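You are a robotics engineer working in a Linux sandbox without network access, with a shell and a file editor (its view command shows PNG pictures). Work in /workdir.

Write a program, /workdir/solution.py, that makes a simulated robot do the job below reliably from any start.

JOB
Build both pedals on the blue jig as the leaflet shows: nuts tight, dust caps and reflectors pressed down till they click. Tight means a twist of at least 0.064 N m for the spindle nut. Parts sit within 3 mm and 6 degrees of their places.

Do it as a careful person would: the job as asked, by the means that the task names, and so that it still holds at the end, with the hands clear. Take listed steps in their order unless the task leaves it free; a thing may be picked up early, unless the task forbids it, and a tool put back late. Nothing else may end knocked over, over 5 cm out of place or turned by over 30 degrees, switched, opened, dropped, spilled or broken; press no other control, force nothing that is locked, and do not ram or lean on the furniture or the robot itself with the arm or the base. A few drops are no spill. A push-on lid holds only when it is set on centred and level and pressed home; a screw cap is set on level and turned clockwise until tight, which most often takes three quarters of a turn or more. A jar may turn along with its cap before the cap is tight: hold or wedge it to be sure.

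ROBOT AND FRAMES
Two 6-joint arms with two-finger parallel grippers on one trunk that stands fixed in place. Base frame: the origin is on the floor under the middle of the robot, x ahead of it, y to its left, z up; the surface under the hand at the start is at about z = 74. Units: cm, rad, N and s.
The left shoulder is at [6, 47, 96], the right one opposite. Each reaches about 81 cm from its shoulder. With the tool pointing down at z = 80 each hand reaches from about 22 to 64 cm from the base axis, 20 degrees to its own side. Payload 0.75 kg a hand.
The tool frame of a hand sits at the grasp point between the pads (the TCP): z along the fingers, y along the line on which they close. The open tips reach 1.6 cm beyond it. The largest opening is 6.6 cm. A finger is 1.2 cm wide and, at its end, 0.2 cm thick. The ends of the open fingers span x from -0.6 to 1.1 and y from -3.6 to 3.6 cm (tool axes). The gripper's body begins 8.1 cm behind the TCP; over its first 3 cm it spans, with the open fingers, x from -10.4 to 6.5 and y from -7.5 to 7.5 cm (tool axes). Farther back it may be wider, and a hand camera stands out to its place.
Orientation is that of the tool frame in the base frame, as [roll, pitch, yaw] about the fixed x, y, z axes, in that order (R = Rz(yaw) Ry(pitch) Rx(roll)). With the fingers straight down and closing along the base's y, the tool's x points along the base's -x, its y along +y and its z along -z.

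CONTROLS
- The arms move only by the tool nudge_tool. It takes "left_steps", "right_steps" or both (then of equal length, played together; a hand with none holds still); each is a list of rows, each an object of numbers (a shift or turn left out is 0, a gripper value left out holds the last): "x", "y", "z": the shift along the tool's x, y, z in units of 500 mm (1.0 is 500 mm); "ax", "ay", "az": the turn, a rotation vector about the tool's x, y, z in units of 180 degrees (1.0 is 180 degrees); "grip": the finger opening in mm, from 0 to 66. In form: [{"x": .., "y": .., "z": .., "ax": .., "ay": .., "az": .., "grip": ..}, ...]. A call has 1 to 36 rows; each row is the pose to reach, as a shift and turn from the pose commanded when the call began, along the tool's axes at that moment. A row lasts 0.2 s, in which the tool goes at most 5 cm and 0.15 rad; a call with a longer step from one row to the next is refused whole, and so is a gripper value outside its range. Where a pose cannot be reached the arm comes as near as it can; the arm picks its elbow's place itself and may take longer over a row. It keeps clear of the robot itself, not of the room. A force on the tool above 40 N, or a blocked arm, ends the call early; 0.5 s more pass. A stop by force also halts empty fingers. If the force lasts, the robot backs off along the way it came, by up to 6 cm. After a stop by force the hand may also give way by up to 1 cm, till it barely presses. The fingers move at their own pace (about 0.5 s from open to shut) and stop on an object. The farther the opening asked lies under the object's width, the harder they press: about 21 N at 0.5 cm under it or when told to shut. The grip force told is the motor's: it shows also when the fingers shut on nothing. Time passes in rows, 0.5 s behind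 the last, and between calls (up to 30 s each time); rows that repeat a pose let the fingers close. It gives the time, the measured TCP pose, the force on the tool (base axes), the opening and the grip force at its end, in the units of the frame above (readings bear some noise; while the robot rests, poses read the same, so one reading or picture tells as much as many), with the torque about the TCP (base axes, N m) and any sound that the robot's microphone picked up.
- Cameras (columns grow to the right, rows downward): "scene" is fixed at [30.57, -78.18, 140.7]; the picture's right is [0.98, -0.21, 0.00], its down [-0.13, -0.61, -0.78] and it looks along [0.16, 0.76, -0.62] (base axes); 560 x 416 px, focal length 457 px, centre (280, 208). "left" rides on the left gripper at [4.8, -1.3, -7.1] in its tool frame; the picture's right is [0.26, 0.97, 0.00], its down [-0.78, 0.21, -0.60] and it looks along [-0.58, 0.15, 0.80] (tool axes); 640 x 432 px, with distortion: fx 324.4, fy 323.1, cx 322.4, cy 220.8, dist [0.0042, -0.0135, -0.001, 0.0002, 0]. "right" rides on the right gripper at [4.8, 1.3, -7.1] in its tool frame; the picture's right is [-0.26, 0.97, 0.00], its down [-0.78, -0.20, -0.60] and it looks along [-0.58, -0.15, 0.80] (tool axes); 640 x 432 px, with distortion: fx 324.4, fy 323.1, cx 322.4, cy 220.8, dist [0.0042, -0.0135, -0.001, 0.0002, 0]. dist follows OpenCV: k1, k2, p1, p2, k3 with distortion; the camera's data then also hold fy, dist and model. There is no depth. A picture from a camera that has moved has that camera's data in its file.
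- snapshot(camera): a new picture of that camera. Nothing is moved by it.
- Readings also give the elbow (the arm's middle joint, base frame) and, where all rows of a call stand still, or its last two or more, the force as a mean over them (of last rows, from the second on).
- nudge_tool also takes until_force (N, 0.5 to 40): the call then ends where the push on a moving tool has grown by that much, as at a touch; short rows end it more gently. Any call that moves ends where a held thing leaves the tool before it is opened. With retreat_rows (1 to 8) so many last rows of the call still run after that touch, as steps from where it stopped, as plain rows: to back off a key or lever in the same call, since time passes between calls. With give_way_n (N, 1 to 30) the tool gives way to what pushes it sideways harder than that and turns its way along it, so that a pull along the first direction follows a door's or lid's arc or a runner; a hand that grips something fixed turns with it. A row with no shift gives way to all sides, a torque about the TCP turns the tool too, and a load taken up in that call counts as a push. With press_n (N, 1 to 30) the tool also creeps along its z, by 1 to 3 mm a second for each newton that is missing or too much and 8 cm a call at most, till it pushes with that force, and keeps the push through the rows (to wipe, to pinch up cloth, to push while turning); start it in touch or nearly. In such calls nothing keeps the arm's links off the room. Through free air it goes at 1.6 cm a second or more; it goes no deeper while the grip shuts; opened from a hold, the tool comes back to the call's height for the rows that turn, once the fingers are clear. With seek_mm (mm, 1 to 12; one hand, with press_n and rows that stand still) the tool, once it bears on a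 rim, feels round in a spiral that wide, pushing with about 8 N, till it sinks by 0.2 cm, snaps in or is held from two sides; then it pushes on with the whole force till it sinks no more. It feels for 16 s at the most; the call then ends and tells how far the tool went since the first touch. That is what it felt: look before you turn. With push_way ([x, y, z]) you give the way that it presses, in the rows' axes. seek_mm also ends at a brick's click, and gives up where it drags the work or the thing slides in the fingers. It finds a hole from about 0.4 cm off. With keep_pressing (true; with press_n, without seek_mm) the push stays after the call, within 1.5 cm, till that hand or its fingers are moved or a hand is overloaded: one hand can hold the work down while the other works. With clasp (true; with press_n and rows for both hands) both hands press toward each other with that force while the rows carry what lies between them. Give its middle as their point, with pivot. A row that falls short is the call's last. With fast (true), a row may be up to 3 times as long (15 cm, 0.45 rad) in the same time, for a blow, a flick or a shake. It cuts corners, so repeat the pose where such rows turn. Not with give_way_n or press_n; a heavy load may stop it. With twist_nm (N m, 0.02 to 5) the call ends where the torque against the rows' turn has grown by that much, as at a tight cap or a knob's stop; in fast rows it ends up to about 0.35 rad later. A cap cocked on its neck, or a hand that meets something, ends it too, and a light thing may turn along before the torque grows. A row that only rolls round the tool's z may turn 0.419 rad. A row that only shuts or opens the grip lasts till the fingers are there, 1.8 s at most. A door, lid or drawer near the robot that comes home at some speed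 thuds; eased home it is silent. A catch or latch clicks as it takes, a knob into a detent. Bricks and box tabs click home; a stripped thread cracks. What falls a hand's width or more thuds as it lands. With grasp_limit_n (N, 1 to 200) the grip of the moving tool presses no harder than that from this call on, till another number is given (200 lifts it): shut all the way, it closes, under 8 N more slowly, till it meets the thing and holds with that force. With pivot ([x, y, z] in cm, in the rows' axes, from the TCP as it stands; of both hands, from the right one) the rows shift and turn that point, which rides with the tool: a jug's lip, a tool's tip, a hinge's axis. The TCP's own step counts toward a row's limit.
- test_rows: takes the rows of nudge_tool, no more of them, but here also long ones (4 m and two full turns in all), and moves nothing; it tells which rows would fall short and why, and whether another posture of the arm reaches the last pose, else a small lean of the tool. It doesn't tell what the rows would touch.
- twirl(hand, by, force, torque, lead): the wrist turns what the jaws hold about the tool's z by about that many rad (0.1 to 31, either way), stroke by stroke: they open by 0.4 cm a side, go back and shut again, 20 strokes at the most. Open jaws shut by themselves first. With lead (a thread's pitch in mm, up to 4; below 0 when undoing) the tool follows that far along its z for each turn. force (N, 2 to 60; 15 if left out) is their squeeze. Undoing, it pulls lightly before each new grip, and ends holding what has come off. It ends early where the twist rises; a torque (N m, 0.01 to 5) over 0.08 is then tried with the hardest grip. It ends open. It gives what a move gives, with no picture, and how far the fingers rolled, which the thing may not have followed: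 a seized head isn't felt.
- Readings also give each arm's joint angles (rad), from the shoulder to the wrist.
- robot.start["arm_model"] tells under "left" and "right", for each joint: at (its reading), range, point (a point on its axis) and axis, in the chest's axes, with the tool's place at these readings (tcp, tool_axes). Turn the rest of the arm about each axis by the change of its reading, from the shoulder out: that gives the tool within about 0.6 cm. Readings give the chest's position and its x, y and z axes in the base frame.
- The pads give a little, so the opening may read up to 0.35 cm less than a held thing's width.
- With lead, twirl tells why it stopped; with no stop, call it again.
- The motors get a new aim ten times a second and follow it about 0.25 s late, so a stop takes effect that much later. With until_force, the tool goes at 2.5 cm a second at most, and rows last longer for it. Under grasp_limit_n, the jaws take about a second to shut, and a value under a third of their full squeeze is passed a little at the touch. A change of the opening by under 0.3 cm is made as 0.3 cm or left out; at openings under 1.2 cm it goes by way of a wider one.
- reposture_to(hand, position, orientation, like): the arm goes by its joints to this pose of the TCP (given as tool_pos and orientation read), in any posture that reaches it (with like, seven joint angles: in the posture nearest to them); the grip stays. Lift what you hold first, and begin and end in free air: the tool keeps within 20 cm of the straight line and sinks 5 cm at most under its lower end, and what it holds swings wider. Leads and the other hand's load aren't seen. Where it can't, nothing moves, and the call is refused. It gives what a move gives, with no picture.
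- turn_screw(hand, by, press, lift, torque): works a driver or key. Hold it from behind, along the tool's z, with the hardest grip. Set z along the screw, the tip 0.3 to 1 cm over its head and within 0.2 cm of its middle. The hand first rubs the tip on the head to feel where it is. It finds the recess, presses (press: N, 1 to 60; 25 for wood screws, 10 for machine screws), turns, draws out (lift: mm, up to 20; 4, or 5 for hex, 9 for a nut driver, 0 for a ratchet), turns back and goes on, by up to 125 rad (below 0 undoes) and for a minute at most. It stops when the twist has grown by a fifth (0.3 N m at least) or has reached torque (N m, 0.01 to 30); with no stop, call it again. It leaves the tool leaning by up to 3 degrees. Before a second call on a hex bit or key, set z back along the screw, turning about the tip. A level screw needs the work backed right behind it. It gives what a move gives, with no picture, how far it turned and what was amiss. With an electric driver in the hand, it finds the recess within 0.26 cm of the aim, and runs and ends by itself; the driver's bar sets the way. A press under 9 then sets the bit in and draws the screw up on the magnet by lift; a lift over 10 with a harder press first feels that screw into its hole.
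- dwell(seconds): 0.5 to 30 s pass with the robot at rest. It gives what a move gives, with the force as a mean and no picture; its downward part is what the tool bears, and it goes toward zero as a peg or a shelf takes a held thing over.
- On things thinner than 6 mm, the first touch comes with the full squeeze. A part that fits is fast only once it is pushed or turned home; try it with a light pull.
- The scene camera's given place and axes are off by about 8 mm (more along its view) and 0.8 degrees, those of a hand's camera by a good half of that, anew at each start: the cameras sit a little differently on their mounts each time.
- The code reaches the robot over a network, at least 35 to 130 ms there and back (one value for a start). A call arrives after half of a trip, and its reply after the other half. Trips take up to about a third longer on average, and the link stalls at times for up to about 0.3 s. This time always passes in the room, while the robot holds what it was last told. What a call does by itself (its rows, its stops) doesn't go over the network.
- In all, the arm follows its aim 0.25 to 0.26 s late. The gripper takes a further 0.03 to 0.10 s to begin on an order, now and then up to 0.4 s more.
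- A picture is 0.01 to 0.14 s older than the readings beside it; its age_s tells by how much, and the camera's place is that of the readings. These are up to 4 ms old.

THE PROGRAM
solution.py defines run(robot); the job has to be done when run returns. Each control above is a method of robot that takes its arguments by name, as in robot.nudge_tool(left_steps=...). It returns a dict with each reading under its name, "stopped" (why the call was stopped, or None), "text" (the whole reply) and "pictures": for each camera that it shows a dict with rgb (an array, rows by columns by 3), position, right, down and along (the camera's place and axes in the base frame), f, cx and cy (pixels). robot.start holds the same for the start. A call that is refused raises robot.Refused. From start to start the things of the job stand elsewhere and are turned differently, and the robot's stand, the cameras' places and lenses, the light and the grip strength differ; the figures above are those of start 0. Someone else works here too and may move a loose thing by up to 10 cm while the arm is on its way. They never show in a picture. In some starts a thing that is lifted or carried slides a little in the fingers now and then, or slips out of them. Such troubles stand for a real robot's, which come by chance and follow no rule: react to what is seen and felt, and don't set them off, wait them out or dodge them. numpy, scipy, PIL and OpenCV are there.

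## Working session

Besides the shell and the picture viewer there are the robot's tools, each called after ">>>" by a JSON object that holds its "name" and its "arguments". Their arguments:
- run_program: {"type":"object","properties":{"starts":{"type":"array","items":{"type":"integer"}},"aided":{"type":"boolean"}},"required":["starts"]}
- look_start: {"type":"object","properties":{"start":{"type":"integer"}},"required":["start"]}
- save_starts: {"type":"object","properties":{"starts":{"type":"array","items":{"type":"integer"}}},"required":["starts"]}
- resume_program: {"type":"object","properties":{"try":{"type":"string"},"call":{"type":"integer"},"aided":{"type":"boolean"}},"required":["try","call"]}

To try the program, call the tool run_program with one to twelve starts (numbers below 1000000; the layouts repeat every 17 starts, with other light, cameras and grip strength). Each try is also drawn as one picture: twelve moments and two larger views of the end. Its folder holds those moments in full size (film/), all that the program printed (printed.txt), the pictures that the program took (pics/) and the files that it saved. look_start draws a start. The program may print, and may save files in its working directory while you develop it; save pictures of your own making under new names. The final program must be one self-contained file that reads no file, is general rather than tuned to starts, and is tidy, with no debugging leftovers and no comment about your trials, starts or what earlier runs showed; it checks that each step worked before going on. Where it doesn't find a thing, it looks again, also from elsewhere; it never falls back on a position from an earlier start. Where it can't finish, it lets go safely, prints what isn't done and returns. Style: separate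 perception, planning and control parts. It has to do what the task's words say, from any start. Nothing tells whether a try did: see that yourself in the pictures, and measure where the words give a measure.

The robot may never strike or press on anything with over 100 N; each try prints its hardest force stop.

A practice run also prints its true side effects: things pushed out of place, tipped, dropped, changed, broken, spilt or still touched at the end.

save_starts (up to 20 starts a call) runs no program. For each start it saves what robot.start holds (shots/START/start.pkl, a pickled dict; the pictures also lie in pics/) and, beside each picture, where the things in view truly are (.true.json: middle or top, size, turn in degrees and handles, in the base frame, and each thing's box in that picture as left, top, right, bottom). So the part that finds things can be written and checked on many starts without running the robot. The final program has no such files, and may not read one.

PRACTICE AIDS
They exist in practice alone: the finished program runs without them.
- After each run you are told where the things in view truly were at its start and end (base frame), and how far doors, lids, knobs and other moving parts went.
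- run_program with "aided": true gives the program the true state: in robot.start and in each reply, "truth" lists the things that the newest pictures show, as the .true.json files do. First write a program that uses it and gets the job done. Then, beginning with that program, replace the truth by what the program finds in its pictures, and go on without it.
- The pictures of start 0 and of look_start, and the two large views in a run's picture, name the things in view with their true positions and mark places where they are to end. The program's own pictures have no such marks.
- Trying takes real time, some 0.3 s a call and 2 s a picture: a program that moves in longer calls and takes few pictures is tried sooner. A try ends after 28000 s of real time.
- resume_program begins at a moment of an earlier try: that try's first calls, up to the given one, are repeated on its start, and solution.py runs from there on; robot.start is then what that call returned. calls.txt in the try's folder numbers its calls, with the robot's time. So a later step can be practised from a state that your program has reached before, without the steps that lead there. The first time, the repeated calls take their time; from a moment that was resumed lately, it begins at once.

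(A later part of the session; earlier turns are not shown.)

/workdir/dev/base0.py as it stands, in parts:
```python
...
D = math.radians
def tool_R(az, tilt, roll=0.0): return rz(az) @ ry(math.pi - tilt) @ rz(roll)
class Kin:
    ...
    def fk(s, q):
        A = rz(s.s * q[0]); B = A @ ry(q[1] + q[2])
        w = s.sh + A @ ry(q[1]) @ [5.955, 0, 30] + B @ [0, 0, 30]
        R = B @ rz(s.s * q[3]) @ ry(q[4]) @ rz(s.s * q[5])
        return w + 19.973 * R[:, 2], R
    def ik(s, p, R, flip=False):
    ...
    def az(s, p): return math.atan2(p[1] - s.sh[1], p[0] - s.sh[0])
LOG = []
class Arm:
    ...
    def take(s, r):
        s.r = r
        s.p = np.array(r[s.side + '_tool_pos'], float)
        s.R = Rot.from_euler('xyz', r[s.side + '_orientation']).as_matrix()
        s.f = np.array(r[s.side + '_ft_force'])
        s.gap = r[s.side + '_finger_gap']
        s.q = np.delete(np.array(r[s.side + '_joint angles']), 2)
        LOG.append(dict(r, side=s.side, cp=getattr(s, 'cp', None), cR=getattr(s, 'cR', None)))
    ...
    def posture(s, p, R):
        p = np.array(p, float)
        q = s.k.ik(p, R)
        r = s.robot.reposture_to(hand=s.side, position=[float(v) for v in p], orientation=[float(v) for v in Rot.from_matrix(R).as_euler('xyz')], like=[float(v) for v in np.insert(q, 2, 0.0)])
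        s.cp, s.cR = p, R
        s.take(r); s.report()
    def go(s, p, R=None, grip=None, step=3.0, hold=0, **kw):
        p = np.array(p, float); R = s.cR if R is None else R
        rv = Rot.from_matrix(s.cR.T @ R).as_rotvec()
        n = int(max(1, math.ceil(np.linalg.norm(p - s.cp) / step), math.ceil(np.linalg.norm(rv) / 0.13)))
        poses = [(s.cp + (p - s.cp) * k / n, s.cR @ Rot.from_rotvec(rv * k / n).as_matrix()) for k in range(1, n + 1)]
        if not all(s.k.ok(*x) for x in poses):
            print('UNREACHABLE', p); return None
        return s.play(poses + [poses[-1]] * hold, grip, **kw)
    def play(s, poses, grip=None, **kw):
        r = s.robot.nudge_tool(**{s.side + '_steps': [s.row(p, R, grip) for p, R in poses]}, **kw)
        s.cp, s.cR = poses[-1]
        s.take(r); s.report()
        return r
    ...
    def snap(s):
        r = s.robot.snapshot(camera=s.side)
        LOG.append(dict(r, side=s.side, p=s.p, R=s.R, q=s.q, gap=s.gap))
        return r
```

```bash
cd /workdir; cat $(ls -d runs/*/ | tail -1)printed.txt
```

```text
ramp c [0. 0. 0. 0. 0. 0.] q [-0.3  6.7 23.3 -3.9 -2.1  6. ] e [  0.3  -6.7 -23.3   3.9   2.1  -6. ] t 6.7
ramp c [2. 4. 4. 2. 3. 2.] q [ 0.2 10.5 22.  -0.3 -0.6  3. ] e [  1.8  -6.5 -18.    2.3   3.6  -1. ] t 7.5
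ramp c [4. 8. 8. 4. 6. 4.] q [ 3.6 14.4 24.6  1.3  0.9  6.4] e [  0.4  -6.4 -16.6   2.7   5.1  -2.4] t 8.3
ramp c [ 6. 12. 12.  6.  9.  6.] q [ 6.1 18.  22.  -0.9  3.9 13.5] e [ -0.1  -6.  -10.    6.9   5.1  -7.5] t 9.3
ramp c [ 8. 16. 16.  8. 12.  8.] q [ 6.7 24.4 25.1  1.  10.3 15.3] e [ 1.3 -8.4 -9.1  7.   1.7 -7.3] t 10.1
ramp c [10. 20. 20. 10. 15. 10.] q [ 9.2 26.6 25.7  4.2 10.5 12.7] e [ 0.8 -6.6 -5.7  5.8  4.5 -2.7] t 11.0
ramp c [12. 24. 24. 12. 18. 12.] q [ 9.4 35.7 22.5  9.4 27.4 15.6] e [  2.6 -11.7   1.5   2.6  -9.4  -3.6] t 11.8
ramp c [14. 28. 28. 14. 21. 14.] q [10.4 35.9 26.4 11.6 24.3 13.2] e [ 3.6 -7.9  1.6  2.4 -3.3  0.8] t 12.6
ramp c [16. 32. 32. 16. 24. 16.] q [14.3 40.4 26.  10.6 33.1 19.3] e [ 1.7 -8.4  6.   5.4 -9.1 -3.3] t 13.4
ramp c [18. 36. 36. 18. 27. 18.] q [14.8 44.7 30.8 15.6 35.9 20.9] e [ 3.2 -8.7  5.2  2.4 -8.9 -2.9] t 14.2
ramp c [20. 40. 40. 20. 30. 20.] q [16.4 44.8 43.8 16.2 30.8 18.4] e [ 3.6 -4.8 -3.8  3.8 -0.8  1.6] t 14.9
ramp c [22. 44. 44. 22. 33. 22.] q [17.8 52.9 46.1 21.  36.1 21.1] e [ 4.2 -8.9 -2.1  1.  -3.1  0.9] t 15.7
ramp c [24. 48. 48. 24. 36. 24.] q [21.8 52.4 63.6 19.2 26.  27.7] e [  2.2  -4.4 -15.6   4.8  10.   -3.7] t 16.6
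ramp c [26. 52. 52. 26. 39. 26.] q [25.3 54.9 62.2 18.9 32.7 33.1] e [  0.7  -2.9 -10.2   7.1   6.3  -7.1] t 17.4
ramp c [28. 56. 56. 28. 42. 28.] q [25.6 63.9 61.9 23.7 38.9 30.5] e [ 2.4 -7.9 -5.9  4.3  3.1 -2.5] t 18.2
ramp c [30. 60. 60. 30. 45. 30.] q [29.9 65.9 63.4 23.2 44.2 36.8] e [ 0.1 -5.9 -3.4  6.8  0.8 -6.8] t 19.0
ramp c [32. 64. 64. 32. 48. 32.] q [30.5 67.3 71.7 30.3 44.  37.4] e [ 1.5 -3.3 -7.7  1.7  4.  -5.4] t 19.8
ramp c [30. 60. 60. 30. 45. 30.] q [29.7 69.  70.5 32.4 46.  26.2] e [  0.3  -9.  -10.5  -2.4  -1.    3.8] t 20.6
ramp c [28. 56. 56. 28. 42. 28.] q [29.3 69.8 69.  32.6 46.6 25.8] e [ -1.3 -13.8 -13.   -4.6  -4.6   2.2] t 21.3
ramp c [26. 52. 52. 26. 39. 26.] q [27.1 69.2 70.4 29.  37.1 22.1] e [ -1.1 -17.2 -18.4  -3.    1.9   3.9] t 22.1
ramp c [24. 48. 48. 24. 36. 24.] q [24.8 70.6 53.2 29.8 50.1 19.7] e [ -0.8 -22.6  -5.2  -5.8 -14.1   4.3] t 22.9
ramp c [22. 44. 44. 22. 33. 22.] q [24.8 69.  51.5 23.  42.6 21.3] e [ -2.8 -25.   -7.5  -1.   -9.6   0.7] t 23.7
ramp c [20. 40. 40. 20. 30. 20.] q [24.  69.8 49.2 21.7 35.2 19.4] e [ -4.  -29.8  -9.2  -1.7  -5.2   0.6] t 24.5
ramp c [18. 36. 36. 18. 27. 18.] q [22.6 69.1 47.2 21.  34.9 18.5] e [ -4.6 -33.1 -11.2  -3.   -7.9  -0.5] t 25.3
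ramp c [16. 32. 32. 16. 24. 16.] q [18.1 68.9 42.8 22.  32.8 11.9] e [ -2.1 -36.9 -10.8  -6.   -8.8   4.1] t 26.1
ramp c [14. 28. 28. 14. 21. 14.] q [14.1 68.6 35.2 19.4 31.7  9.1] e [ -0.1 -40.6  -7.2  -5.4 -10.7   4.9] t 26.8
ramp c [12. 24. 24. 12. 18. 12.] q [12.4 61.7 33.4 18.1 28.4  9.2] e [ -0.4 -37.7  -9.4  -6.1 -10.4   2.8] t 27.6
ramp c [10. 20. 20. 10. 15. 10.] q [11.  60.2 31.9 11.  24.6  6.5] e [ -1.  -40.2 -11.9  -1.   -9.6   3.5] t 28.5
ramp c [ 8. 16. 16.  8. 12.  8.] q [10.5 51.6 31.4  7.5 12.7  4.1] e [ -2.5 -35.6 -15.4   0.5  -0.7   3.9] t 29.3
ramp c [ 6. 12. 12.  6.  9.  6.] q [ 9.6 47.7 30.1  3.2 11.   8.8] e [ -3.6 -35.7 -18.1   2.8  -2.   -2.8] t 30.0
ramp c [4. 8. 8. 4. 6. 4.] q [ 5.  45.8 27.3  1.4 10.8  3.5] e [ -1.  -37.8 -19.3   2.6  -4.8   0.5] t 30.8
ramp c [2. 4. 4. 2. 3. 2.] q [ 4.1 40.6 22.4  3.4  8.8 -0.5] e [ -2.1 -36.6 -18.4  -1.4  -5.8   2.5] t 31.6
ramp c [0. 0. 0. 0. 0. 0.] q [-0.2 39.6 15.8  4.5  5.5 -5.8] e [  0.2 -39.6 -15.8  -4.5  -5.5   5.8] t 32.4
ramp c [-2. -4. -4. -2. -3. -2.] q [-1.5 32.4 12.4  1.7 -0.9 -4.1] e [ -0.5 -36.4 -16.4  -3.7  -2.1   2.1] t 33.3
ramp c [-4. -8. -8. -4. -6. -4.] q [-2.1 31.2  6.4  0.8 -0.8 -3.9] e [ -1.9 -39.2 -14.4  -4.8  -5.2  -0.1] t 34.1
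ramp c [ -6. -12. -12.  -6.  -9.  -6.] q [-1.6 29.5 -0.2 -6.9  0.5 -3.8] e [ -4.4 -41.5 -11.8   0.9  -9.5  -2.2] t 35.0
ramp c [ -8. -16. -16.  -8. -12.  -8.] q [ -5.7  21.5  -0.3  -2.6  -7.5 -11. ] e [ -2.3 -37.5 -15.7  -5.4  -4.5   3. ] t 35.7
ramp c [-10. -20. -20. -10. -15. -10.] q [ -6.7  20.2  -7.   -8.2  -8.5 -12.6] e [ -3.3 -40.2 -13.   -1.8  -6.5   2.6] t 36.5
ramp c [-12. -24. -24. -12. -18. -12.] q [ -6.8  16.6 -13.7 -12.6 -10.2  -6.2] e [ -5.2 -40.6 -10.3   0.6  -7.8  -5.8] t 37.3
ramp c [-14. -28. -28. -14. -21. -14.] q [-11.7  14.  -25.7 -12.5  -7.7 -10. ] e [ -2.3 -42.   -2.3  -1.5 -13.3  -4. ] t 38.2
ramp c [-16. -32. -32. -16. -24. -16.] q [-12.1   6.2 -22.7 -20.5 -22.1  -8.1] e [ -3.9 -38.2  -9.3   4.5  -1.9  -7.9] t 39.0
ramp c [-18. -36. -36. -18. -27. -18.] q [-14.9   4.4 -31.6 -18.4 -21.5 -14.9] e [ -3.1 -40.4  -4.4   0.4  -5.5  -3.1] t 39.9
ramp c [-20. -40. -40. -20. -30. -20.] q [-15.9  -1.1 -30.6 -17.3 -25.  -16.3] e [ -4.1 -38.9  -9.4  -2.7  -5.   -3.7] t 40.7
ramp c [-22. -44. -44. -22. -33. -22.] q [-17.2  -6.  -33.5 -23.5 -32.6 -19.3] e [ -4.8 -38.  -10.5   1.5  -0.4  -2.7] t 41.5
ramp c [-24. -48. -48. -24. -36. -24.] q [-19.9  -7.  -40.  -23.4 -25.4 -25.4] e [ -4.1 -41.   -8.   -0.6 -10.6   1.4] t 42.3
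ramp c [-26. -52. -52. -26. -39. -26.] q [-23.5  -9.8 -45.  -20.7 -24.8 -31.4] e [ -2.5 -42.2  -7.   -5.3 -14.2   5.4] t 43.0
ramp c [-28. -56. -56. -28. -42. -28.] q [-24.2 -16.2 -43.3 -23.8 -31.2 -29.2] e [ -3.8 -39.8 -12.7  -4.2 -10.8   1.2] t 43.8
ramp c [-30. -60. -60. -30. -45. -30.] q [-25.  -23.1 -46.6 -35.2 -45.3 -22.5] e [ -5.  -36.9 -13.4   5.2   0.3  -7.5] t 44.7
ramp c [-32. -64. -64. -32. -48. -32.] q [-28.2 -24.1 -52.1 -32.2 -41.2 -32.3] e [ -3.8 -39.9 -11.9   0.2  -6.8   0.3] t 45.5
ramp c [-30. -60. -60. -30. -45. -30.] q [-28.  -24.1 -54.4 -34.1 -42.9 -29. ] e [ -2.  -35.9  -5.6   4.1  -2.1  -1. ] t 46.3
ramp c [-28. -56. -56. -28. -42. -28.] q [-29.2 -24.6 -49.7 -28.4 -42.1 -33.7] e [  1.2 -31.4  -6.3   0.4   0.1   5.7] t 47.1
ramp c [-26. -52. -52. -26. -39. -26.] q [-26.1 -25.  -48.4 -30.2 -36.5 -25.8] e [  0.1 -27.   -3.6   4.2  -2.5  -0.2] t 47.9
ramp c [-24. -48. -48. -24. -36. -24.] q [-25.1 -24.5 -45.3 -29.9 -35.9 -23.3] e [  1.1 -23.5  -2.7   5.9  -0.1  -0.7] t 48.7
ramp c [-22. -44. -44. -22. -33. -22.] q [-23.1 -24.2 -38.2 -27.5 -31.  -21. ] e [  1.1 -19.8  -5.8   5.5  -2.   -1. ] t 49.4
ramp c [-20. -40. -40. -20. -30. -20.] q [-21.9 -24.7 -35.7 -26.1 -29.7 -17.4] e [  1.9 -15.3  -4.3   6.1  -0.3  -2.6] t 50.2
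ramp c [-18. -36. -36. -18. -27. -18.] q [-20.1 -24.4 -35.1 -23.7 -19.7 -18.2] e [  2.1 -11.6  -0.9   5.7  -7.3   0.2] t 51.2
ramp c [-16. -32. -32. -16. -24. -16.] q [-15.8 -23.5 -31.6 -21.3 -20.6 -11.4] e [-0.2 -8.5 -0.4  5.3 -3.4 -4.6] t 52.1
ramp c [-14. -28. -28. -14. -21. -14.] q [-15.9 -22.3 -23.8 -17.5 -22.4 -12.8] e [ 1.9 -5.7 -4.2  3.5  1.4 -1.2] t 52.9
ramp c [-12. -24. -24. -12. -18. -12.] q [-16.2 -20.1 -21.  -12.3 -15.3 -11.6] e [ 4.2 -3.9 -3.   0.3 -2.7 -0.4] t 53.7
ramp c [-10. -20. -20. -10. -15. -10.] q [-13.2 -14.7 -19.3 -12.5 -11.4 -11.7] e [ 3.2 -5.3 -0.7  2.5 -3.6  1.7] t 54.7
ramp c [ -8. -16. -16.  -8. -12.  -8.] q [ -9.3 -14.9 -10.7 -13.9  -9.7  -4.5] e [ 1.3 -1.1 -5.3  5.9 -2.3 -3.5] t 55.5
ramp c [ -6. -12. -12.  -6.  -9.  -6.] q [ -8.8 -10.3  -1.3  -4.5  -5.7  -7. ] e [  2.8  -1.7 -10.7  -1.5  -3.3   1. ] t 56.3
ramp c [-4. -8. -8. -4. -6. -4.] q [-8.6 -4.1 -2.5 -2.4 -3.6 -5.2] e [ 4.6 -3.9 -5.5 -1.6 -2.4  1.2] t 57.1
ramp c [-2. -4. -4. -2. -3. -2.] q [-4.1  5.8 -2.3 -3.7  0.4 -3.1] e [ 2.1 -9.8 -1.7  1.7 -3.4  1.1] t 57.9
ramp c [0. 0. 0. 0. 0. 0.] q [-4.2  6.4  2.2 -3.  -1.8 -2.8] e [ 4.2 -6.4 -2.2  3.   1.8  2.8] t 58.7
dwell c [0. 0. 0. 0. 0. 0.] q [-5.   6.4  5.2  0.4 -2.7 -5.9] e [ 5.  -6.4 -5.2 -0.4  2.7  5.9] t 61.3
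dwell c [0. 0. 0. 0. 0. 0.] q [-3.   7.1  6.7 -2.8 -3.9 -0.4] e [ 3.  -7.1 -6.7  2.8  3.9  0.4] t 63.8
dwell c [0. 0. 0. 0. 0. 0.] q [-3.2  8.7  5.5 -1.1 -2.3 -3.4] e [ 3.2 -8.7 -5.5  1.1  2.3  3.4] t 66.4
Traceback (most recent call last):
  File "solution.py", line 112, in run
    joints([q0 + sg * amp * 2] * 2 + [q0] * 2); show('pre', q0)
    ~~~~~~^^^^^^^^^^^^^^^^^^^^^^^^^^^^^^^^^^^^
  File "solution.py", line 101, in joints
    def joints(qs): L.play([L.k.fk(q) for q in qs])
                    ~~~~~~^^^^^^^^^^^^^^^^^^^^^^^^^
  File "solution.py", line 77, in play
    r = s.robot.nudge_tool(**{s.side + '_steps': [s.row(p, R, grip) for p, R in poses]}, **kw)
Refused: row 1 steps farther than a row can; nothing moved
```

```bash
cd /workdir; cat > dev/an3.py <<'EOF'
import sys; sys.path.insert(0,'dev')
from base0 import *
np.set_printoptions(suppress=True, precision=1, linewidth=200)
L=[r for r in pickle.load(open(sys.argv[1]+'/log.pkl','rb')) if r.get('cp') is not None and r['side']=='left'][1:]
k=Kin('left'); q0=k.ik(L[0]['cp'],L[0]['cR']); print(q0)
for r in L[::2]+L[-3:]:
    s='left'
    p=np.array(r[s+'_tool_pos']); R=Rot.from_euler('xyz',r[s+'_orientation']).as_matrix()
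    q=np.delete(np.array(r[s+'_joint angles']),2); qc=k.ik(r['cp'],r['cR']); pf,Rf=k.fk(q)
    print('c2 %4.0f'%((qc-q0)[1]*1000),'q',((q-q0)*1000).round(0),'e',((qc-q)*1000).round(0),'p mm',(p-L[0]['cp'])*10,'fk-p',(pf-p)*10,'dR',Rot.from_matrix(Rf@R.T).as_rotvec()*1000)
EOF
python3 dev/an3.py runs/005_start7
```

```text
[0.7 0.6 1.2 0.  0.8 0. ]
c2    0 q [-2.  6. 23. -0. -2.  2.] e [  2.  -6. -23.   0.   2.  -2.] p mm [ -3.4   3.9 -13.5] fk-p [0.3 0.1 0.7] dR [-2.1 -1.6 -0.4]
c2    4 q [ 0. 11. 22. -0.  0.  3.] e [  2.  -7. -18.   2.   3.  -1.] p mm [ -3.8   3.1 -15.4] fk-p [-0.2  0.  -0.3] dR [ 0.7  1.3 -0. ]
c2   12 q [ 7. 18. 22. -2.  4. 12.] e [ -1.  -6. -10.   8.   5.  -6.] p mm [ -6.8   0.9 -20.5] fk-p [-0.4 -0.4 -0. ] dR [ 1.8 -0.9 -2.6]
c2   20 q [ 8. 27. 25.  3. 12. 10.] e [ 2. -7. -5.  7.  3. -0.] p mm [-10.2   0.3 -28. ] fk-p [ 0.4  0.7 -0.1] dR [ 3.  -0.5 -1.6]
c2   28 q [10. 37. 25. 12. 26. 12.] e [ 4. -9.  3.  2. -5.  2.] p mm [-13.5   0.8 -35.4] fk-p [-0.   0.  -0.3] dR [ 1.2  1.2 -0.9]
c2   36 q [14. 44. 32. 14. 35. 19.] e [ 4. -8.  4.  4. -8. -1.] p mm [-18.3   0.5 -43.6] fk-p [0.2 0.6 0. ] dR [ 1.8 -1.6 -1.5]
c2   44 q [17. 53. 44. 19. 39. 23.] e [ 5. -9. -0.  3. -6. -1.] p mm [-23.3   1.4 -54.5] fk-p [0.4 0.5 0.5] dR [1.6 0.2 1.6]
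c2   52 q [24. 55. 62. 19. 33. 31.] e [  2.  -3. -10.   7.   6.  -5.] p mm [-28.9   0.7 -61.5] fk-p [0.3 0.5 0. ] dR [ 0.9 -0.2 -0.8]
c2   60 q [29. 65. 63. 24. 44. 35.] e [ 1. -5. -3.  6.  1. -5.] p mm [-33.5   0.2 -69.5] fk-p [0.3 0.1 0.7] dR [-0.8 -0.9 -0.8]
c2   60 q [29. 69. 70. 31. 47. 26.] e [  1.  -9. -10.  -1.  -2.   4.] p mm [-36.2   0.9 -74.1] fk-p [0.2 0.4 0.1] dR [ 1.6 -0.3 -0.2]
c2   52 q [28. 70. 69. 28. 39. 21.] e [ -2. -18. -17.  -2.  -0.   5.] p mm [-33.6   1.4 -73.5] fk-p [-0.4 -0.4 -0.1] dR [ 2.   0.2 -2.6]
c2   44 q [24. 70. 49. 23. 46. 21.] e [ -2. -26.  -5.  -1. -13.   1.] p mm [-29.    0.3 -66.8] fk-p [0.2 0.3 0.1] dR [1.5 1.6 0.2]
c2   36 q [22. 70. 46. 21. 37. 16.] e [ -4. -34. -10.  -3. -10.   2.] p mm [-26.   -0.1 -64.6] fk-p [-0.   0.3 -0.2] dR [ 2.2  0.8 -2. ]
c2   28 q [14. 69. 34. 21. 33.  7.] e [ -0. -41.  -6.  -7. -12.   7.] p mm [-19.6   1.5 -59.5] fk-p [-0.2 -0.3  0.1] dR [ 0.   1.  -1.6]
c2   20 q [10. 60. 32. 10. 25.  7.] e [ -0. -40. -12.   0. -10.   3.] p mm [-15.6   2.2 -52.5] fk-p [0.3 0.5 0.1] dR [ 0.9 -0.1  0.8]
c2   12 q [10. 48. 29.  2. 12. 10.] e [ -4. -36. -17.   4.  -3.  -4.] p mm [-11.7   1.5 -42.8] fk-p [-0.2 -0.2  0.2] dR [0.7 0.  0.1]
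c2    4 q [ 5. 41. 23.  2.  9. -0.] e [ -3. -37. -19.  -0.  -6.   2.] p mm [ -7.6   2.4 -35.2] fk-p [-0.5 -0.2 -0.4] dR [ 1.8  0.3 -1.1]
c2   -4 q [-2. 32. 13.  2. -2. -3.] e [ -0. -36. -17.  -4.  -1.   1.] p mm [ -1.9   2.5 -25.1] fk-p [0.  0.1 0.1] dR [-1.   0.1  1.2]
c2  -12 q [-2. 29.  1. -7.  0. -3.] e [ -4. -41. -13.   1.  -9.  -3.] p mm [  1.    1.7 -18.4] fk-p [-0.1  0.3 -0.1] dR [0.  0.6 0.8]
c2  -20 q [ -7.  22.  -8. -10.  -7. -12.] e [ -3. -42. -12.  -0.  -8.   2.] p mm [ 5.6  2.3 -8.8] fk-p [ 0.1  0.3 -0.9] dR [2.7 1.1 0.2]
c2  -28 q [-13.  13. -24. -12.  -9. -12.] e [ -1. -41.  -4.  -2. -12.  -2.] p mm [11.   2.7  2.7] fk-p [0.2 0.6 0.1] dR [ 0.3 -0.7 -0.4]
c2  -36 q [-14.   4. -31. -19. -21. -14.] e [ -4. -40.  -5.   1.  -6.  -4.] p mm [15.4  2.8 12.9] fk-p [-0.6 -0.3 -0. ] dR [ 0.6  0.8 -0.5]
c2  -44 q [-18.  -6. -34. -23. -31. -19.] e [ -4. -38. -10.   1.  -2.  -3.] p mm [18.2  3.2 21.7] fk-p [0.  0.4 0. ] dR [0.4 1.5 0.9]
c2  -52 q [-23. -10. -43. -23. -26. -30.] e [ -3. -42.  -9.  -3. -13.   4.] p mm [21.2  5.5 28. ] fk-p [-0.3  0.  -0.5] dR [ 1.6 -0.2  0.1]
c2  -60 q [-25. -22. -48. -35. -45. -24.] e [ -5. -38. -12.   5.  -0.  -6.] p mm [25.3  5.9 39.9] fk-p [ 0.  -0.3 -0.1] dR [ 0.9 -0.3 -1.4]
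c2  -60 q [-28. -24. -55. -33. -42. -31.] e [ -2. -36.  -5.   3.  -3.   1.] p mm [27.2  6.7 43.6] fk-p [-0.3 -0.2  0.1] dR [ 0.6  0.4 -1.6]
c2  -52 q [-27. -24. -50. -30. -35. -28.] e [  1. -28.  -2.   4.  -4.   2.] p mm [24.5  6.6 40.7] fk-p [ 0.3  0.3 -0.1] dR [ 1.7  0.2 -0.9]
c2  -44 q [-23. -25. -38. -28. -33. -21.] e [  1. -19.  -6.   6.  -0.  -1.] p mm [21.   6.5 35.1] fk-p [ 0.  -0.2  0.7] dR [-1.  -2.1 -0.4]
c2  -36 q [-21. -25. -34. -23. -21. -21.] e [  3. -11.  -2.   5.  -6.   3.] p mm [17.7  6.1 32.4] fk-p [0.1 0.3 0.2] dR [ 0.4 -1.1 -1.4]
c2  -28 q [-16. -22. -22. -17. -23. -14.] e [ 2. -6. -6.  3.  2.  0.] p mm [14.2  4.4 26.7] fk-p [-0.4  0.1 -0.9] dR [ 1.4  1.3 -1.1]
c2  -20 q [-14. -15. -20. -12. -10. -12.] e [ 4. -5. -0.  2. -5.  2.] p mm [10.8  4.1 18.6] fk-p [0.  0.3 0.3] dR [0.2 0.7 0.4]
c2  -12 q [ -9. -10.  -3.  -3.  -5.  -7.] e [ 3. -2. -9. -3. -4.  1.] p mm [4.8 4.  7.6] fk-p [-0.  -0.3  0.5] dR [-1.5  0.5  0.2]
c2   -4 q [-6.  6. -1. -2.  0. -7.] e [  4. -10.  -3.  -0.  -3.   5.] p mm [ 2.3  2.1 -2.7] fk-p [ 0.3  0.8 -0.6] dR [ 1.3  0.8 -1.3]
c2   -0 q [-4.  8.  4. -2. -2. -3.] e [ 4. -8. -4.  2.  2.  3.] p mm [ 1.4  2.8 -5.8] fk-p [-0.2 -0.4 -0.6] dR [1.4 0.6 0.7]
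c2   -0 q [-4.  9.  4. -2. -2. -2.] e [ 4. -9. -4.  2.  2.  2.] p mm [ 0.7  2.2 -7.4] fk-p [0.5 0.2 0.4] dR [-0.3 -0.5  1.5]
c2   -0 q [-4.  8.  4. -2. -2. -3.] e [ 4. -8. -4.  2.  2.  3.] p mm [ 1.4  2.8 -5.8] fk-p [-0.2 -0.4 -0.6] dR [1.4 0.6 0.7]
c2   -0 q [-4.  8.  4. -2. -2. -2.] e [ 4. -8. -4.  2.  2.  2.] p mm [ 0.8  2.3 -6.7] fk-p [0.4 0.1 0.3] dR [ 0.4  0.2 -0.5]
c2   -0 q [-4.  9.  4. -2. -2. -2.] e [ 4. -9. -4.  2.  2.  2.] p mm [ 0.7  2.2 -7.4] fk-p [0.5 0.2 0.4] dR [-0.3 -0.5  1.5]
```

```bash
cd /workdir; cat > dev/x4.py <<'EOF'

def run(robot):
    np.set_printoptions(suppress=True, precision=1, linewidth=200)
    Arm.report = lambda s: None
    L, R = Arm(robot, 'left'), Arm(robot, 'right')
    R.posture([30, -30, 104], tool_R(0.6, 0))
    p0 = np.array([50, 22, 90.0]); R0 = tool_R(L.k.az(p0), D(10))
    L.posture([35, 25, 104], tool_R(-0.6, 0))
    L.go(p0, R0, hold=2)
    q0 = L.k.ik(p0, R0)
    t0 = time.time()
    def show(tag, qc, pic=True):
        if pic: L.snap(); LOG[-1]['tag'] = tag; LOG[-1]['qc'] = qc
    def joints(qs): L.play([L.k.fk(q) for q in qs])
    try:
        show('first', q0)
        for k in range(4): show('still', q0)
        for k in range(6):
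            L.take(robot.dwell(seconds=0.5)); show('dwell', q0)
        for j, st in ((2, 0.004), (4, 0.004), (0, 0.002), (5, 0.004)):
            for k in list(range(1, 9)) + list(range(7, -1, -1)):
                qc = q0.copy(); qc[j] += st * k
                joints([qc]); show('j%d' % j, qc)
        print(time.time() - t0)
    finally:
        pickle.dump(LOG, open('log.pkl', 'wb'))
EOF
cat dev/base0.py dev/x4.py > solution.py
cat > dev/an4.py <<'EOF'
import sys; sys.path.insert(0,'dev')
from base0 import *
np.set_printoptions(suppress=True, precision=1, linewidth=200, floatmode='fixed', sign=' ')
L=[r for r in pickle.load(open(sys.argv[1]+'/log.pkl','rb')) if 'tag' in r]
k=Kin('left')
c0=L[0]['pictures']['left']; g0=cv2.cvtColor(c0['rgb'],cv2.COLOR_RGB2GRAY)
K=np.array([[c0['f'],0,c0['cx']],[0,c0['fy'],c0['cy']],[0,0,1]]); dist=c0['dist']
C0=np.array([c0['right'],c0['down'],c0['along']]).T
hsv=cv2.cvtColor(c0['rgb'],cv2.COLOR_RGB2HSV)
wood=((hsv[...,0]>8)&(hsv[...,0]<25)&(hsv[...,1]>80)&(hsv[...,2]>90)).astype(np.uint8)
wood=cv2.dilate(cv2.morphologyEx(wood,cv2.MORPH_CLOSE,np.ones((31,31))),np.ones((9,9)))
fing=cv2.dilate(cv2.morphologyEx((g0<60).astype(np.uint8),cv2.MORPH_OPEN,np.ones((31,31))),np.ones((61,61)))
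pts=cv2.goodFeaturesToTrack(g0,100,0.02,7,mask=wood*(1-fing))
n=cv2.undistortPoints(pts,K,dist)[:,0]; d=np.c_[n,np.ones(len(n))]@C0.T
X=c0['position']+d*((76-c0['position'][2])/d[:,2])[:,None]
off=C0.T@(L[0]['p']-c0['position'])
print(len(X))
for r in L:
    c=r['pictures']['left']; g=cv2.cvtColor(c['rgb'],cv2.COLOR_RGB2GRAY)
    p2,st,er=cv2.calcOpticalFlowPyrLK(g0,g,pts,None,winSize=(15,15),maxLevel=3)
    ok=st[:,0]>0
    rv=Rot.from_matrix(C0.T).as_rotvec(); tv=-C0.T@c0['position']
    for it in range(3):
        _,rv,tv=cv2.solvePnP(X[ok],p2[ok],K,dist,rv.copy(),tv.copy(),True)
        e=np.linalg.norm(cv2.projectPoints(X,rv,tv,K,dist)[0]-p2,axis=2)[:,0]; ok=e<max(0.3,2.5*np.median(e))
    C=Rot.from_rotvec(rv.ravel()).as_matrix().T; pc=-C@tv.ravel()
    Cr=np.array([c['right'],c['down'],c['along']]).T
    tcp=pc+C@off
    Rt=C@C0.T@L[0]['R']
    print('%-6s'%r['tag'],'c',((r['qc']-L[0]['qc'])*1000).max().round(0),'q',((r['q']-L[0]['q'])*1000).round(0).astype(int),'read',(r['p']-L[0]['p'])*10,'true',(tcp-L[0]['p'])*10,'rot read',Rot.from_matrix(Cr@C0.T).as_rotvec()*1000,'true',Rot.from_matrix(C@C0.T).as_rotvec()*1000,'%.2f'%np.median(e))
EOF
```

```text
(no output)
```

>>> {"name": "run_program", "arguments": {"starts": [7]}}

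```text
start 7: the program ran to its end; ended at 69 s after 148 calls; force stops 0; side effects: none; picture: runs/006_start7/film.png
truly, at the start (base frame, cm): pedal spindle middle [63.8, 16.9, 81.7], turned -97.0 degrees; dust seal middle [48.7, 18.7, 76.4], turned -97.0 degrees; inner bearing middle [49.4, 24.5, 76.5], turned -97.0 degrees; pedal body middle [50.5, 46.3, 78.4], turned -74.0 degrees; outer bearing middle [50.1, 30.3, 76.5], turned -97.0 degrees; spindle washer middle [50.8, 36.0, 76.4], turned -97.0 degrees; pedal spindle middle [65.9, -14.3, 81.7], turned -91.0 degrees; dust seal middle [50.7, -14.1, 76.4], turned -91.0 degrees; inner bearing middle [50.6, -19.9, 76.5], turned -91.0 degrees; pedal body middle [55.3, -40.2, 78.4], turned 56.0 degrees; outer bearing middle [50.5, -25.7, 76.5], turned -91.0 degrees; spindle washer middle [50.5, -31.5, 76.4], turned -91.0 degrees; spindle nut middle [55.9, 17.9, 76.6], turned -97.0 degrees; dust cap middle [40.9, 16.4, 75.0], turned -35.0 degrees; pedal reflector middle [57.3, 29.6, 78.5], turned -97.0 degrees; pedal reflector middle [58.0, 35.4, 78.5], turned -97.0 degrees
truly, at the end (base frame, cm): pedal spindle middle [63.8, 16.9, 81.7], turned -97.0 degrees; dust seal middle [48.7, 18.7, 76.4], turned -97.0 degrees; inner bearing middle [49.4, 24.5, 76.5], turned -97.0 degrees; pedal body middle [50.5, 46.3, 78.4], turned -74.0 degrees; outer bearing middle [50.1, 30.3, 76.5], turned -97.0 degrees; spindle washer middle [50.8, 36.0, 76.4], turned -97.0 degrees; pedal spindle middle [65.9, -14.3, 81.7], turned -91.0 degrees; dust seal middle [50.7, -14.1, 76.4], turned -91.0 degrees; inner bearing middle [50.6, -19.9, 76.5], turned -91.0 degrees; pedal body middle [55.3,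 -40.2, 78.4], turned 56.0 degrees; outer bearing middle [50.5, -25.7, 76.5], turned -91.0 degrees; spindle washer middle [50.5, -31.5, 76.4], turned -91.0 degrees; spindle nut middle [55.9, 17.9, 76.6], turned -97.0 degrees; dust cap middle [40.9, 16.4, 75.0], turned -35.0 degrees; pedal reflector middle [57.3, 29.6, 78.5], turned -97.0 degrees; pedal reflector middle [58.0, 35.4, 78.5], turned -97.0 degrees
60.79729413986206
```

```bash
cd /workdir; python3 dev/an4.py $(ls -d runs/*/ | tail -1)
```

```text
70
first  c 0.0 q [ 0  0  0  0  0  0] read [ 0.0  0.0  0.0] true [ 0.0 -0.0  0.0] rot read [-0.0 -0.0 -0.0] true [-0.0  0.1 -0.0] 0.00
still  c 0.0 q [ 0  0  0  0  0  0] read [ 0.0  0.0  0.0] true [-0.0  0.1  0.3] rot read [-0.1 -0.1  0.0] true [-0.5  0.2  0.1] 0.48
still  c 0.0 q [ 0  0  0  0  0  0] read [ 0.0  0.0  0.0] true [ 0.0  0.1  0.2] rot read [-0.1 -0.1  0.0] true [-0.6 -0.0  0.2] 0.42
still  c 0.0 q [ 0  0  0  0  0  0] read [ 0.0  0.0  0.0] true [ 0.0  0.2  0.2] rot read [-0.1 -0.2  0.0] true [-0.7 -0.1  0.2] 0.53
still  c 0.0 q [ 0  0  0  0  0  0] read [ 0.0  0.0  0.0] true [-0.0  0.1  0.3] rot read [-0.1 -0.2  0.0] true [-0.4 -0.3  0.2] 0.55
dwell  c 0.0 q [ 0  0  0  0 -2  0] read [ 0.3 -0.1  0.2] true [ 0.3 -0.1  0.2] rot read [-0.6 -0.8  0.1] true [-0.7 -1.1  0.1] 0.28
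dwell  c 0.0 q [ 0  0 -2  0 -2  0] read [ 0.6 -0.4  0.3] true [ 0.6 -0.1  0.4] rot read [-1.0 -1.4  0.3] true [-1.4 -1.6  0.3] 0.42
dwell  c 0.0 q [ 0  2 -2  1 -2  0] read [ 0.8 -0.5  0.4] true [ 0.7 -0.2  0.5] rot read [-1.7 -1.7  0.4] true [-1.9 -2.2  0.5] 0.56
dwell  c 0.0 q [ 0  2 -2  1 -2  0] read [ 1.0 -0.6  0.5] true [ 0.8 -0.1  0.9] rot read [-2.0 -2.0  0.6] true [-2.4 -1.9 -0.0] 1.08
dwell  c 0.0 q [ 0  2 -4  1 -2  0] read [ 1.1 -0.7  0.5] true [ 1.1 -0.5  0.4] rot read [-2.2 -2.4  0.7] true [-2.2 -3.3  0.6] 0.28
dwell  c 0.0 q [ 0  2 -4  1 -2  0] read [ 1.4 -0.4  0.6] true [ 1.2 -0.7  0.4] rot read [-2.5 -2.7  0.8] true [-1.9 -3.8  0.6] 0.16
j2     c 4.0 q [ 0  2 -4  1 -7  0] read [ 2.1 -1.0  0.6] true [ 2.0 -1.2  0.5] rot read [-5.2 -7.4  0.6] true [-5.0 -8.1  0.8] 0.37
j2     c 8.0 q [ 0  2  0  1 -7 -2] read [ 1.1 -0.7 -0.5] true [ 1.2 -0.6 -0.3] rot read [-3.6 -2.7  0.1] true [-4.5 -2.0  0.2] 0.45
j2     c 12.0 q [ 0  2  0  3 -9 -4] read [ 1.4 -0.5 -0.6] true [ 1.5 -0.5 -0.4] rot read [-4.5 -3.9 -0.4] true [-4.7 -2.9  0.1] 0.50
j2     c 16.0 q [ -2   2   8   3 -16  -4] read [ 0.6 -0.1 -2.9] true [ 1.1  0.4 -2.4] rot read [-4.0 -3.4 -0.3] true [-5.8  2.8  0.3] 0.47
j2     c 20.0 q [-2  4  8  3 -5 -4] read [-1.5  1.0 -4.1] true [-0.4  1.7 -3.1] rot read [ 1.7  6.8 -0.0] true [-0.8 14.7  0.4] 0.54
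j2     c 24.0 q [-2  4  8  3 -5 -4] read [-1.6  1.0 -4.2] true [-0.5  1.8 -3.4] rot read [ 2.0  7.2 -0.1] true [-0.5 15.3  0.5] 0.56
j2     c 28.0 q [-2  4 15  3 -9 -4] read [-2.7  1.9 -6.3] true [-1.2  2.8 -4.7] rot read [ 3.2  9.8 -0.1] true [-0.4 22.0  0.6] 0.80
j2     c 32.0 q [-2  4 15  5 -7 -5] read [-3.2  2.2 -6.5] true [-1.9  2.6 -5.1] rot read [ 4.1 13.3 -1.2] true [ 3.1 23.5 -0.6] 0.69
j2     c 28.0 q [-2  5 15  5 -2 -5] read [-4.2  3.1 -6.7] true [-2.7  3.7 -5.2] rot read [ 6.7 18.2 -1.5] true [ 4.9 29.2 -0.6] 0.93
j2     c 24.0 q [-2  5 14  5  4 -7] read [-4.5  3.4 -6.6] true [-3.0  4.2 -4.8] rot read [ 8.3 21.1 -1.4] true [ 5.0 33.2 -0.1] 0.74
j2     c 20.0 q [-3  5 14  5  0 -9] read [-3.3  3.1 -6.4] true [-2.3  3.5 -5.3] rot read [ 6.0 17.8 -2.2] true [ 6.4 26.2 -0.9] 0.56
j2     c 16.0 q [-3  5 14  0 -7  0] read [-1.7  3.3 -6.5] true [-0.5  3.9 -4.8] rot read [  5.6  10.3   5.7] true [  3.4  21.0   7.4] 0.72
j2     c 12.0 q [-3  5 14  0 -7  1] read [-1.6  3.3 -6.4] true [-0.4  3.9 -4.4] rot read [  5.2  10.2   6.2] true [  2.4  21.9   8.0] 0.86
j2     c 8.0 q [-3  5  7  1 -5  1] read [-0.4  2.5 -4.5] true [ 0.5  2.8 -3.4] rot read [ 3.0  6.6  6.6] true [  1.6  14.0   8.0] 0.73
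j2     c 4.0 q [-3  5  3  1 -5  1] read [ 0.7  1.9 -3.3] true [ 1.4  1.7 -2.6] rot read [ 0.4  3.2  6.5] true [ 0.2  7.0  8.0] 0.50
j2     c 0.0 q [-3  5  1  1 -5  1] read [ 0.9  1.6 -3.0] true [ 1.6  1.6 -2.5] rot read [-0.2  2.9  6.6] true [-0.3  6.4  7.9] 0.48
j4     c 4.0 q [-3  5  1  1 -5  0] read [ 1.0  1.5 -2.9] true [ 1.7  1.3 -2.4] rot read [-0.7  2.6  5.9] true [-0.4  5.8  7.0] 0.44
j4     c 8.0 q [-3  5  0  1  0  0] read [ 0.5  1.7 -2.5] true [ 1.2  1.6 -2.0] rot read [ 1.2  4.9  5.9] true [ 1.4  7.8  7.2] 0.39
j4     c 12.0 q [-3  7 -2  1  0  0] read [ 0.8  1.6 -2.2] true [ 1.3  3.2 -1.3] rot read [ 0.9  4.4  6.0] true [-7.7  5.9  6.5] 2.28
j4     c 16.0 q [-3  7 -2  1  0  0] read [ 0.8  1.6 -2.2] true [ 1.4  1.5 -1.5] rot read [ 0.9  4.3  6.0] true [ 1.4  6.5  7.4] 0.80
j4     c 20.0 q [-3  7 -6  3 16 -2] read [-1.1  2.5 -1.8] true [-0.6  2.7 -1.3] rot read [  6.5  16.4   4.3] true [  7.3  17.4   5.3] 1.03
j4     c 24.0 q [-3  7 -6  3 19 -2] read [-1.3  2.6 -1.5] true [-1.0  2.5 -1.1] rot read [  7.3  18.0   4.3] true [  8.9  18.6   6.0] 0.48
j4     c 28.0 q [-3  7 -7  3 19 -2] read [-1.2  2.6 -1.5] true [-0.9  3.1 -1.0] rot read [  7.4  17.9   4.3] true [  6.0  18.5   5.5] 1.12
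j4     c 32.0 q [-3  7 -6  3 19 -2] read [-1.2  2.6 -1.5] true [-1.2  3.7 -1.3] rot read [  7.4  17.9   4.2] true [  2.3  15.6   5.7] 2.14
j4     c 28.0 q [-3  7 -6  3 19 -2] read [-1.2  2.6 -1.5] true [-0.9  2.5 -1.1] rot read [  7.5  17.9   4.2] true [  8.7  18.5   5.9] 0.55
j4     c 24.0 q [-3  7 -7  3 19 -2] read [-1.2  2.6 -1.5] true [-0.9  2.5 -1.1] rot read [  7.5  17.9   4.2] true [  8.8  18.0   5.9] 0.56
j4     c 20.0 q [-3  7 -7  3 19 -2] read [-1.1  2.5 -1.4] true [-0.9  2.4 -1.1] rot read [  7.4  17.7   4.2] true [  8.8  17.5   5.8] 0.65
j4     c 16.0 q [-3  7 -7  3 16 -2] read [-0.6  2.2 -1.3] true [-0.3  2.1 -1.3] rot read [  5.8  15.5   4.3] true [  6.8  15.5   5.8] 0.33
j4     c 12.0 q [-3  7 -7  0  9 -2] read [ 0.9  1.8 -1.1] true [ 1.5  1.4 -1.2] rot read [ 3.2  5.7  3.0] true [ 5.2  5.5  4.9] 0.50
j4     c 8.0 q [-3  7 -7  1  5 -2] read [ 1.2  1.3 -1.1] true [ 1.6  1.1 -1.2] rot read [ 1.6  5.3  3.5] true [ 2.8  5.1  5.3] 0.55
j4     c 4.0 q [-3  7 -7  3  0 -2] read [ 2.4  0.6 -1.1] true [ 2.6  1.3 -0.6] rot read [-2.2  0.4  3.8] true [-5.4  0.6  4.8] 1.19
j4     c 0.0 q [-3  7 -7  3 -5 -2] read [ 3.0  0.1 -1.2] true [ 3.2 -0.3 -1.0] rot read [-4.7 -3.1  3.9] true [-3.1 -3.5  5.2] 0.55
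j0     c 2.0 q [-3  7 -7  3 -5 -2] read [ 3.0  0.1 -1.2] true [ 3.3  0.0 -0.9] rot read [-4.7 -3.1  3.9] true [-4.0 -2.8  4.7] 1.00
j0     c 4.0 q [-3  7 -7  3 -7 -2] read [ 3.4 -0.1 -1.2] true [ 3.6 -0.4 -0.9] rot read [-5.9 -5.1  3.9] true [-4.8 -4.9  5.2] 0.74
j0     c 6.0 q [ 0  7 -7  3 -7 -2] read [ 2.6 -1.5 -1.0] true [ 2.6 -1.8 -0.8] rot read [-6.0 -4.7  0.0] true [-5.6 -3.5  0.2] 0.36
j0     c 8.0 q [ 2  7 -7  3 -7 -2] read [ 2.3 -2.0 -1.0] true [ 2.1 -2.2 -0.6] rot read [-5.7 -4.7 -1.7] true [-6.6 -2.6 -1.9] 0.72
j0     c 10.0 q [ 4  7 -7  3 -7 -2] read [ 1.4 -3.6 -1.2] true [ 1.2 -3.4 -0.6] rot read [-5.1 -3.9 -3.9] true [-6.0 -1.7 -5.5] 0.67
j0     c 12.0 q [ 5  7 -7  3 -7 -2] read [ 1.4 -3.6 -1.2] true [ 1.6 -2.3 -0.2] rot read [-5.1 -3.9 -3.8] true [-11.2   0.7  -6.1] 1.46
j0     c 14.0 q [ 9  7 -7  3 -5  0] read [ 0.0 -5.2 -1.2] true [ 0.3 -4.3 -0.4] rot read [-4.5 -2.3 -5.9] true [-10.3   3.5  -9.7] 0.55
j0     c 16.0 q [ 9  9 -9  3 -3  0] read [-0.1 -5.5 -1.1] true [ 0.2 -4.4 -0.1] rot read [-4.5 -2.2 -6.7] true [-11.0   4.1 -10.8] 0.83
j0     c 14.0 q [ 9  9 -9  3 -3  0] read [-0.1 -5.6 -1.1] true [ 0.0 -4.7 -0.2] rot read [-4.4 -2.3 -7.3] true [ -9.4   2.2 -11.2] 1.11
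j0     c 12.0 q [ 9  9 -9  3 -3  0] read [ 0.0 -5.6 -1.1] true [ 0.2 -3.2  1.2] rot read [-4.4 -2.4 -7.4] true [-16.8   6.5 -11.6] 2.11
j0     c 10.0 q [ 9  9 -9  3 -3 -4] read [-0.1 -5.6 -1.0] true [ 0.1 -4.6 -0.0] rot read [ -4.1  -2.4 -11.5] true [ -9.4   3.8 -15.0] 0.85
j0     c 8.0 q [ 9  9 -9  3 -3  0] read [ 0.0 -5.6 -1.0] true [ 0.3 -4.5 -0.0] rot read [-4.0 -2.3 -7.3] true [-10.2   4.0 -11.2] 0.77
j0     c 6.0 q [  9   9 -11   3  -3   0] read [ 0.3 -5.3 -1.0] true [ 0.4 -4.4 -0.1] rot read [-3.9 -2.4 -6.6] true [ -8.9   2.8 -10.0] 0.68
j0     c 4.0 q [  7   9 -11   3  -3   0] read [ 0.8 -4.2 -1.1] true [ 1.0 -3.9 -0.7] rot read [-4.0 -2.6 -3.9] true [-6.2  0.3 -6.5] 0.39
j0     c 2.0 q [  4   9 -11   3  -2   0] read [ 1.4 -3.1 -0.9] true [ 1.6 -2.7 -0.4] rot read [-3.9 -2.4 -2.3] true [-5.9  0.5 -3.5] 0.77
j0     c 0.0 q [  2   9 -11   3  -2  -2] read [ 2.0 -2.3 -1.0] true [ 2.0 -2.4 -0.8] rot read [-3.6 -2.3 -2.6] true [-4.2 -1.2 -2.8] 0.42
j5     c 4.0 q [  2   9 -11   3  -2   1] read [ 2.1 -2.2 -1.0] true [ 2.1 -2.3 -0.7] rot read [-3.8 -2.0  1.3] true [-4.7 -1.0  0.9] 0.45
j5     c 8.0 q [  2   9 -11   1  -9   1] read [ 3.2 -3.0 -0.7] true [ 3.2 -2.9 -0.4] rot read [-7.5 -8.5  2.7] true [-8.1 -6.5  1.6] 0.83
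j5     c 12.0 q [  2   9  -9   3 -10   1] read [ 3.5 -2.8 -1.1] true [ 3.3 -2.8 -1.1] rot read [-7.4 -8.5  3.2] true [-7.3 -7.6  2.7] 0.75
j5     c 16.0 q [  2   9  -9   0 -12  17] read [ 3.4 -2.1 -1.3] true [ 3.5 -2.2 -1.0] rot read [-7.5 -7.8 17.1] true [-9.1 -5.6 16.5] 0.64
j5     c 20.0 q [  2   9  -7   0 -12  17] read [ 3.4 -2.0 -1.5] true [ 3.4 -2.3 -1.2] rot read [-7.4 -7.5 17.1] true [-8.3 -5.6 16.5] 0.57
j5     c 24.0 q [ -2   9  -7   5 -10  17] read [ 3.3 -1.5 -1.6] true [ 3.6 -0.3 -0.8] rot read [-10.2  -3.7  21.5] true [-16.8   0.2  20.1] 1.48
j5     c 28.0 q [-2  9 -7  5 -9 22] read [ 3.2 -1.3 -1.7] true [ 3.1 -1.6 -1.4] rot read [-9.8 -2.6 27.2] true [-9.6 -1.3 26.8] 0.59
j5     c 32.0 q [-2  9 -7  5 -7 28] read [ 3.0 -1.1 -1.7] true [ 3.2 -1.5 -1.4] rot read [-10.0  -1.3  31.3] true [-9.7  0.5 30.7] 0.34
j5     c 28.0 q [-2  9 -7  5 -5 28] read [ 2.5 -0.9 -1.5] true [ 2.9 -0.6 -1.0] rot read [-8.3  0.9 31.4] true [-10.3   4.5  30.8] 0.96
j5     c 24.0 q [-2  9 -9  5 -3 28] read [ 2.5 -1.0 -1.5] true [ 3.1 -0.6 -1.1] rot read [-8.3  0.8 31.4] true [-11.5   5.1  30.8] 0.65
j5     c 20.0 q [-2  9 -9  3  0 17] read [ 2.0 -0.6 -1.5] true [ 2.3 -0.7 -1.4] rot read [-5.2  3.6 22.2] true [-5.4  5.2 21.9] 0.32
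j5     c 16.0 q [-2  9 -9  3  0 17] read [ 2.1 -0.6 -1.4] true [ 2.4 -0.8 -1.5] rot read [-5.2  3.5 22.3] true [-5.3  4.6 22.1] 0.22
j5     c 12.0 q [-2  9 -9  1 -9 12] read [ 3.7 -0.8 -1.5] true [ 3.6 -1.3 -1.4] rot read [-7.1 -4.6 15.9] true [-5.8 -4.0 16.2] 0.65
j5     c 8.0 q [-2  9 -9  1 -7 12] read [ 3.4 -0.6 -1.6] true [ 3.4 -1.1 -1.4] rot read [-6.4 -3.3 15.9] true [-5.4 -2.4 16.2] 0.47
j5     c 4.0 q [-2  9 -9  1 -3  3] read [ 3.0 -0.6 -1.6] true [ 3.0 -0.8 -1.6] rot read [-3.6 -1.5  7.7] true [-2.8 -0.7  8.3] 0.58
j5     c 0.0 q [-2  9 -9  1 -3  3] read [ 3.1 -0.7 -1.6] true [ 3.1 -0.7 -1.4] rot read [-3.7 -1.6  7.7] true [-3.4 -0.4  8.3] 0.57
```

```bash
cd /workdir; cat > dev/x5.py <<'EOF'

def run(robot):
    np.set_printoptions(suppress=True, precision=1, linewidth=200)
    Arm.report = lambda s: None
    L, R = Arm(robot, 'left'), Arm(robot, 'right')
    R.posture([30, -30, 104], tool_R(0.6, 0))
    p0 = np.array([54, 9, 94.0]); R0 = tool_R(L.k.az(p0), D(35))
    L.posture([35, 25, 104], tool_R(-0.6, 0))
    L.go(p0, R0, hold=2)
    q0 = L.k.ik(p0, R0)
    def show(tag, qc): LOG[-1]['tag'] = tag; LOG[-1]['qc'] = qc
    def joints(qs): L.play([L.k.fk(q) for q in qs])
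    try:
        for k in range(10):
            L.take(robot.dwell(seconds=2)); show('dwell', q0)
        for k in range(10):
            joints([q0]); show('same', q0)
        qc = q0.copy()
        for j, st, n in ((5, 0.001, 40), (0, 0.0005, 40), (4, 0.001, 40), (2, 0.002, 50)):
            for k in range(n):
                qc = qc.copy(); qc[j] += st
                joints([qc]); show('j%d' % j, qc)
    finally:
        pickle.dump(LOG, open('log.pkl', 'wb'))
EOF
cat dev/base0.py dev/x5.py > solution.py
cat > dev/an5.py <<'EOF'
import sys; sys.path.insert(0,'dev')
from base0 import *
np.set_printoptions(suppress=True, precision=1, linewidth=250, floatmode='fixed')
L=[r for r in pickle.load(open(sys.argv[1]+'/log.pkl','rb')) if 'tag' in r]
k=Kin('left'); q0=L[0]['qc']
def est(r):
    p=np.array(r['left_tool_pos']); R=Rot.from_euler('xyz',r['left_orientation']).as_matrix()
    return k.ik(p,R)
tags=[]
for r in L:
    if r['tag'] not in tags: tags.append(r['tag'])
for t in tags:
    Q=np.array([est(r)-q0 for r in L if r['tag']==t])*1000
    print(t)
    for j in range(6): print('  q%d'%j,' '.join('%d'%round(v) for v in Q[:,j]))
    print('  F',' '.join('%.0f'%np.linalg.norm(r['left_ft_force']) for r in L if r['tag']==t))
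EOF
```

```text
(no output)
```

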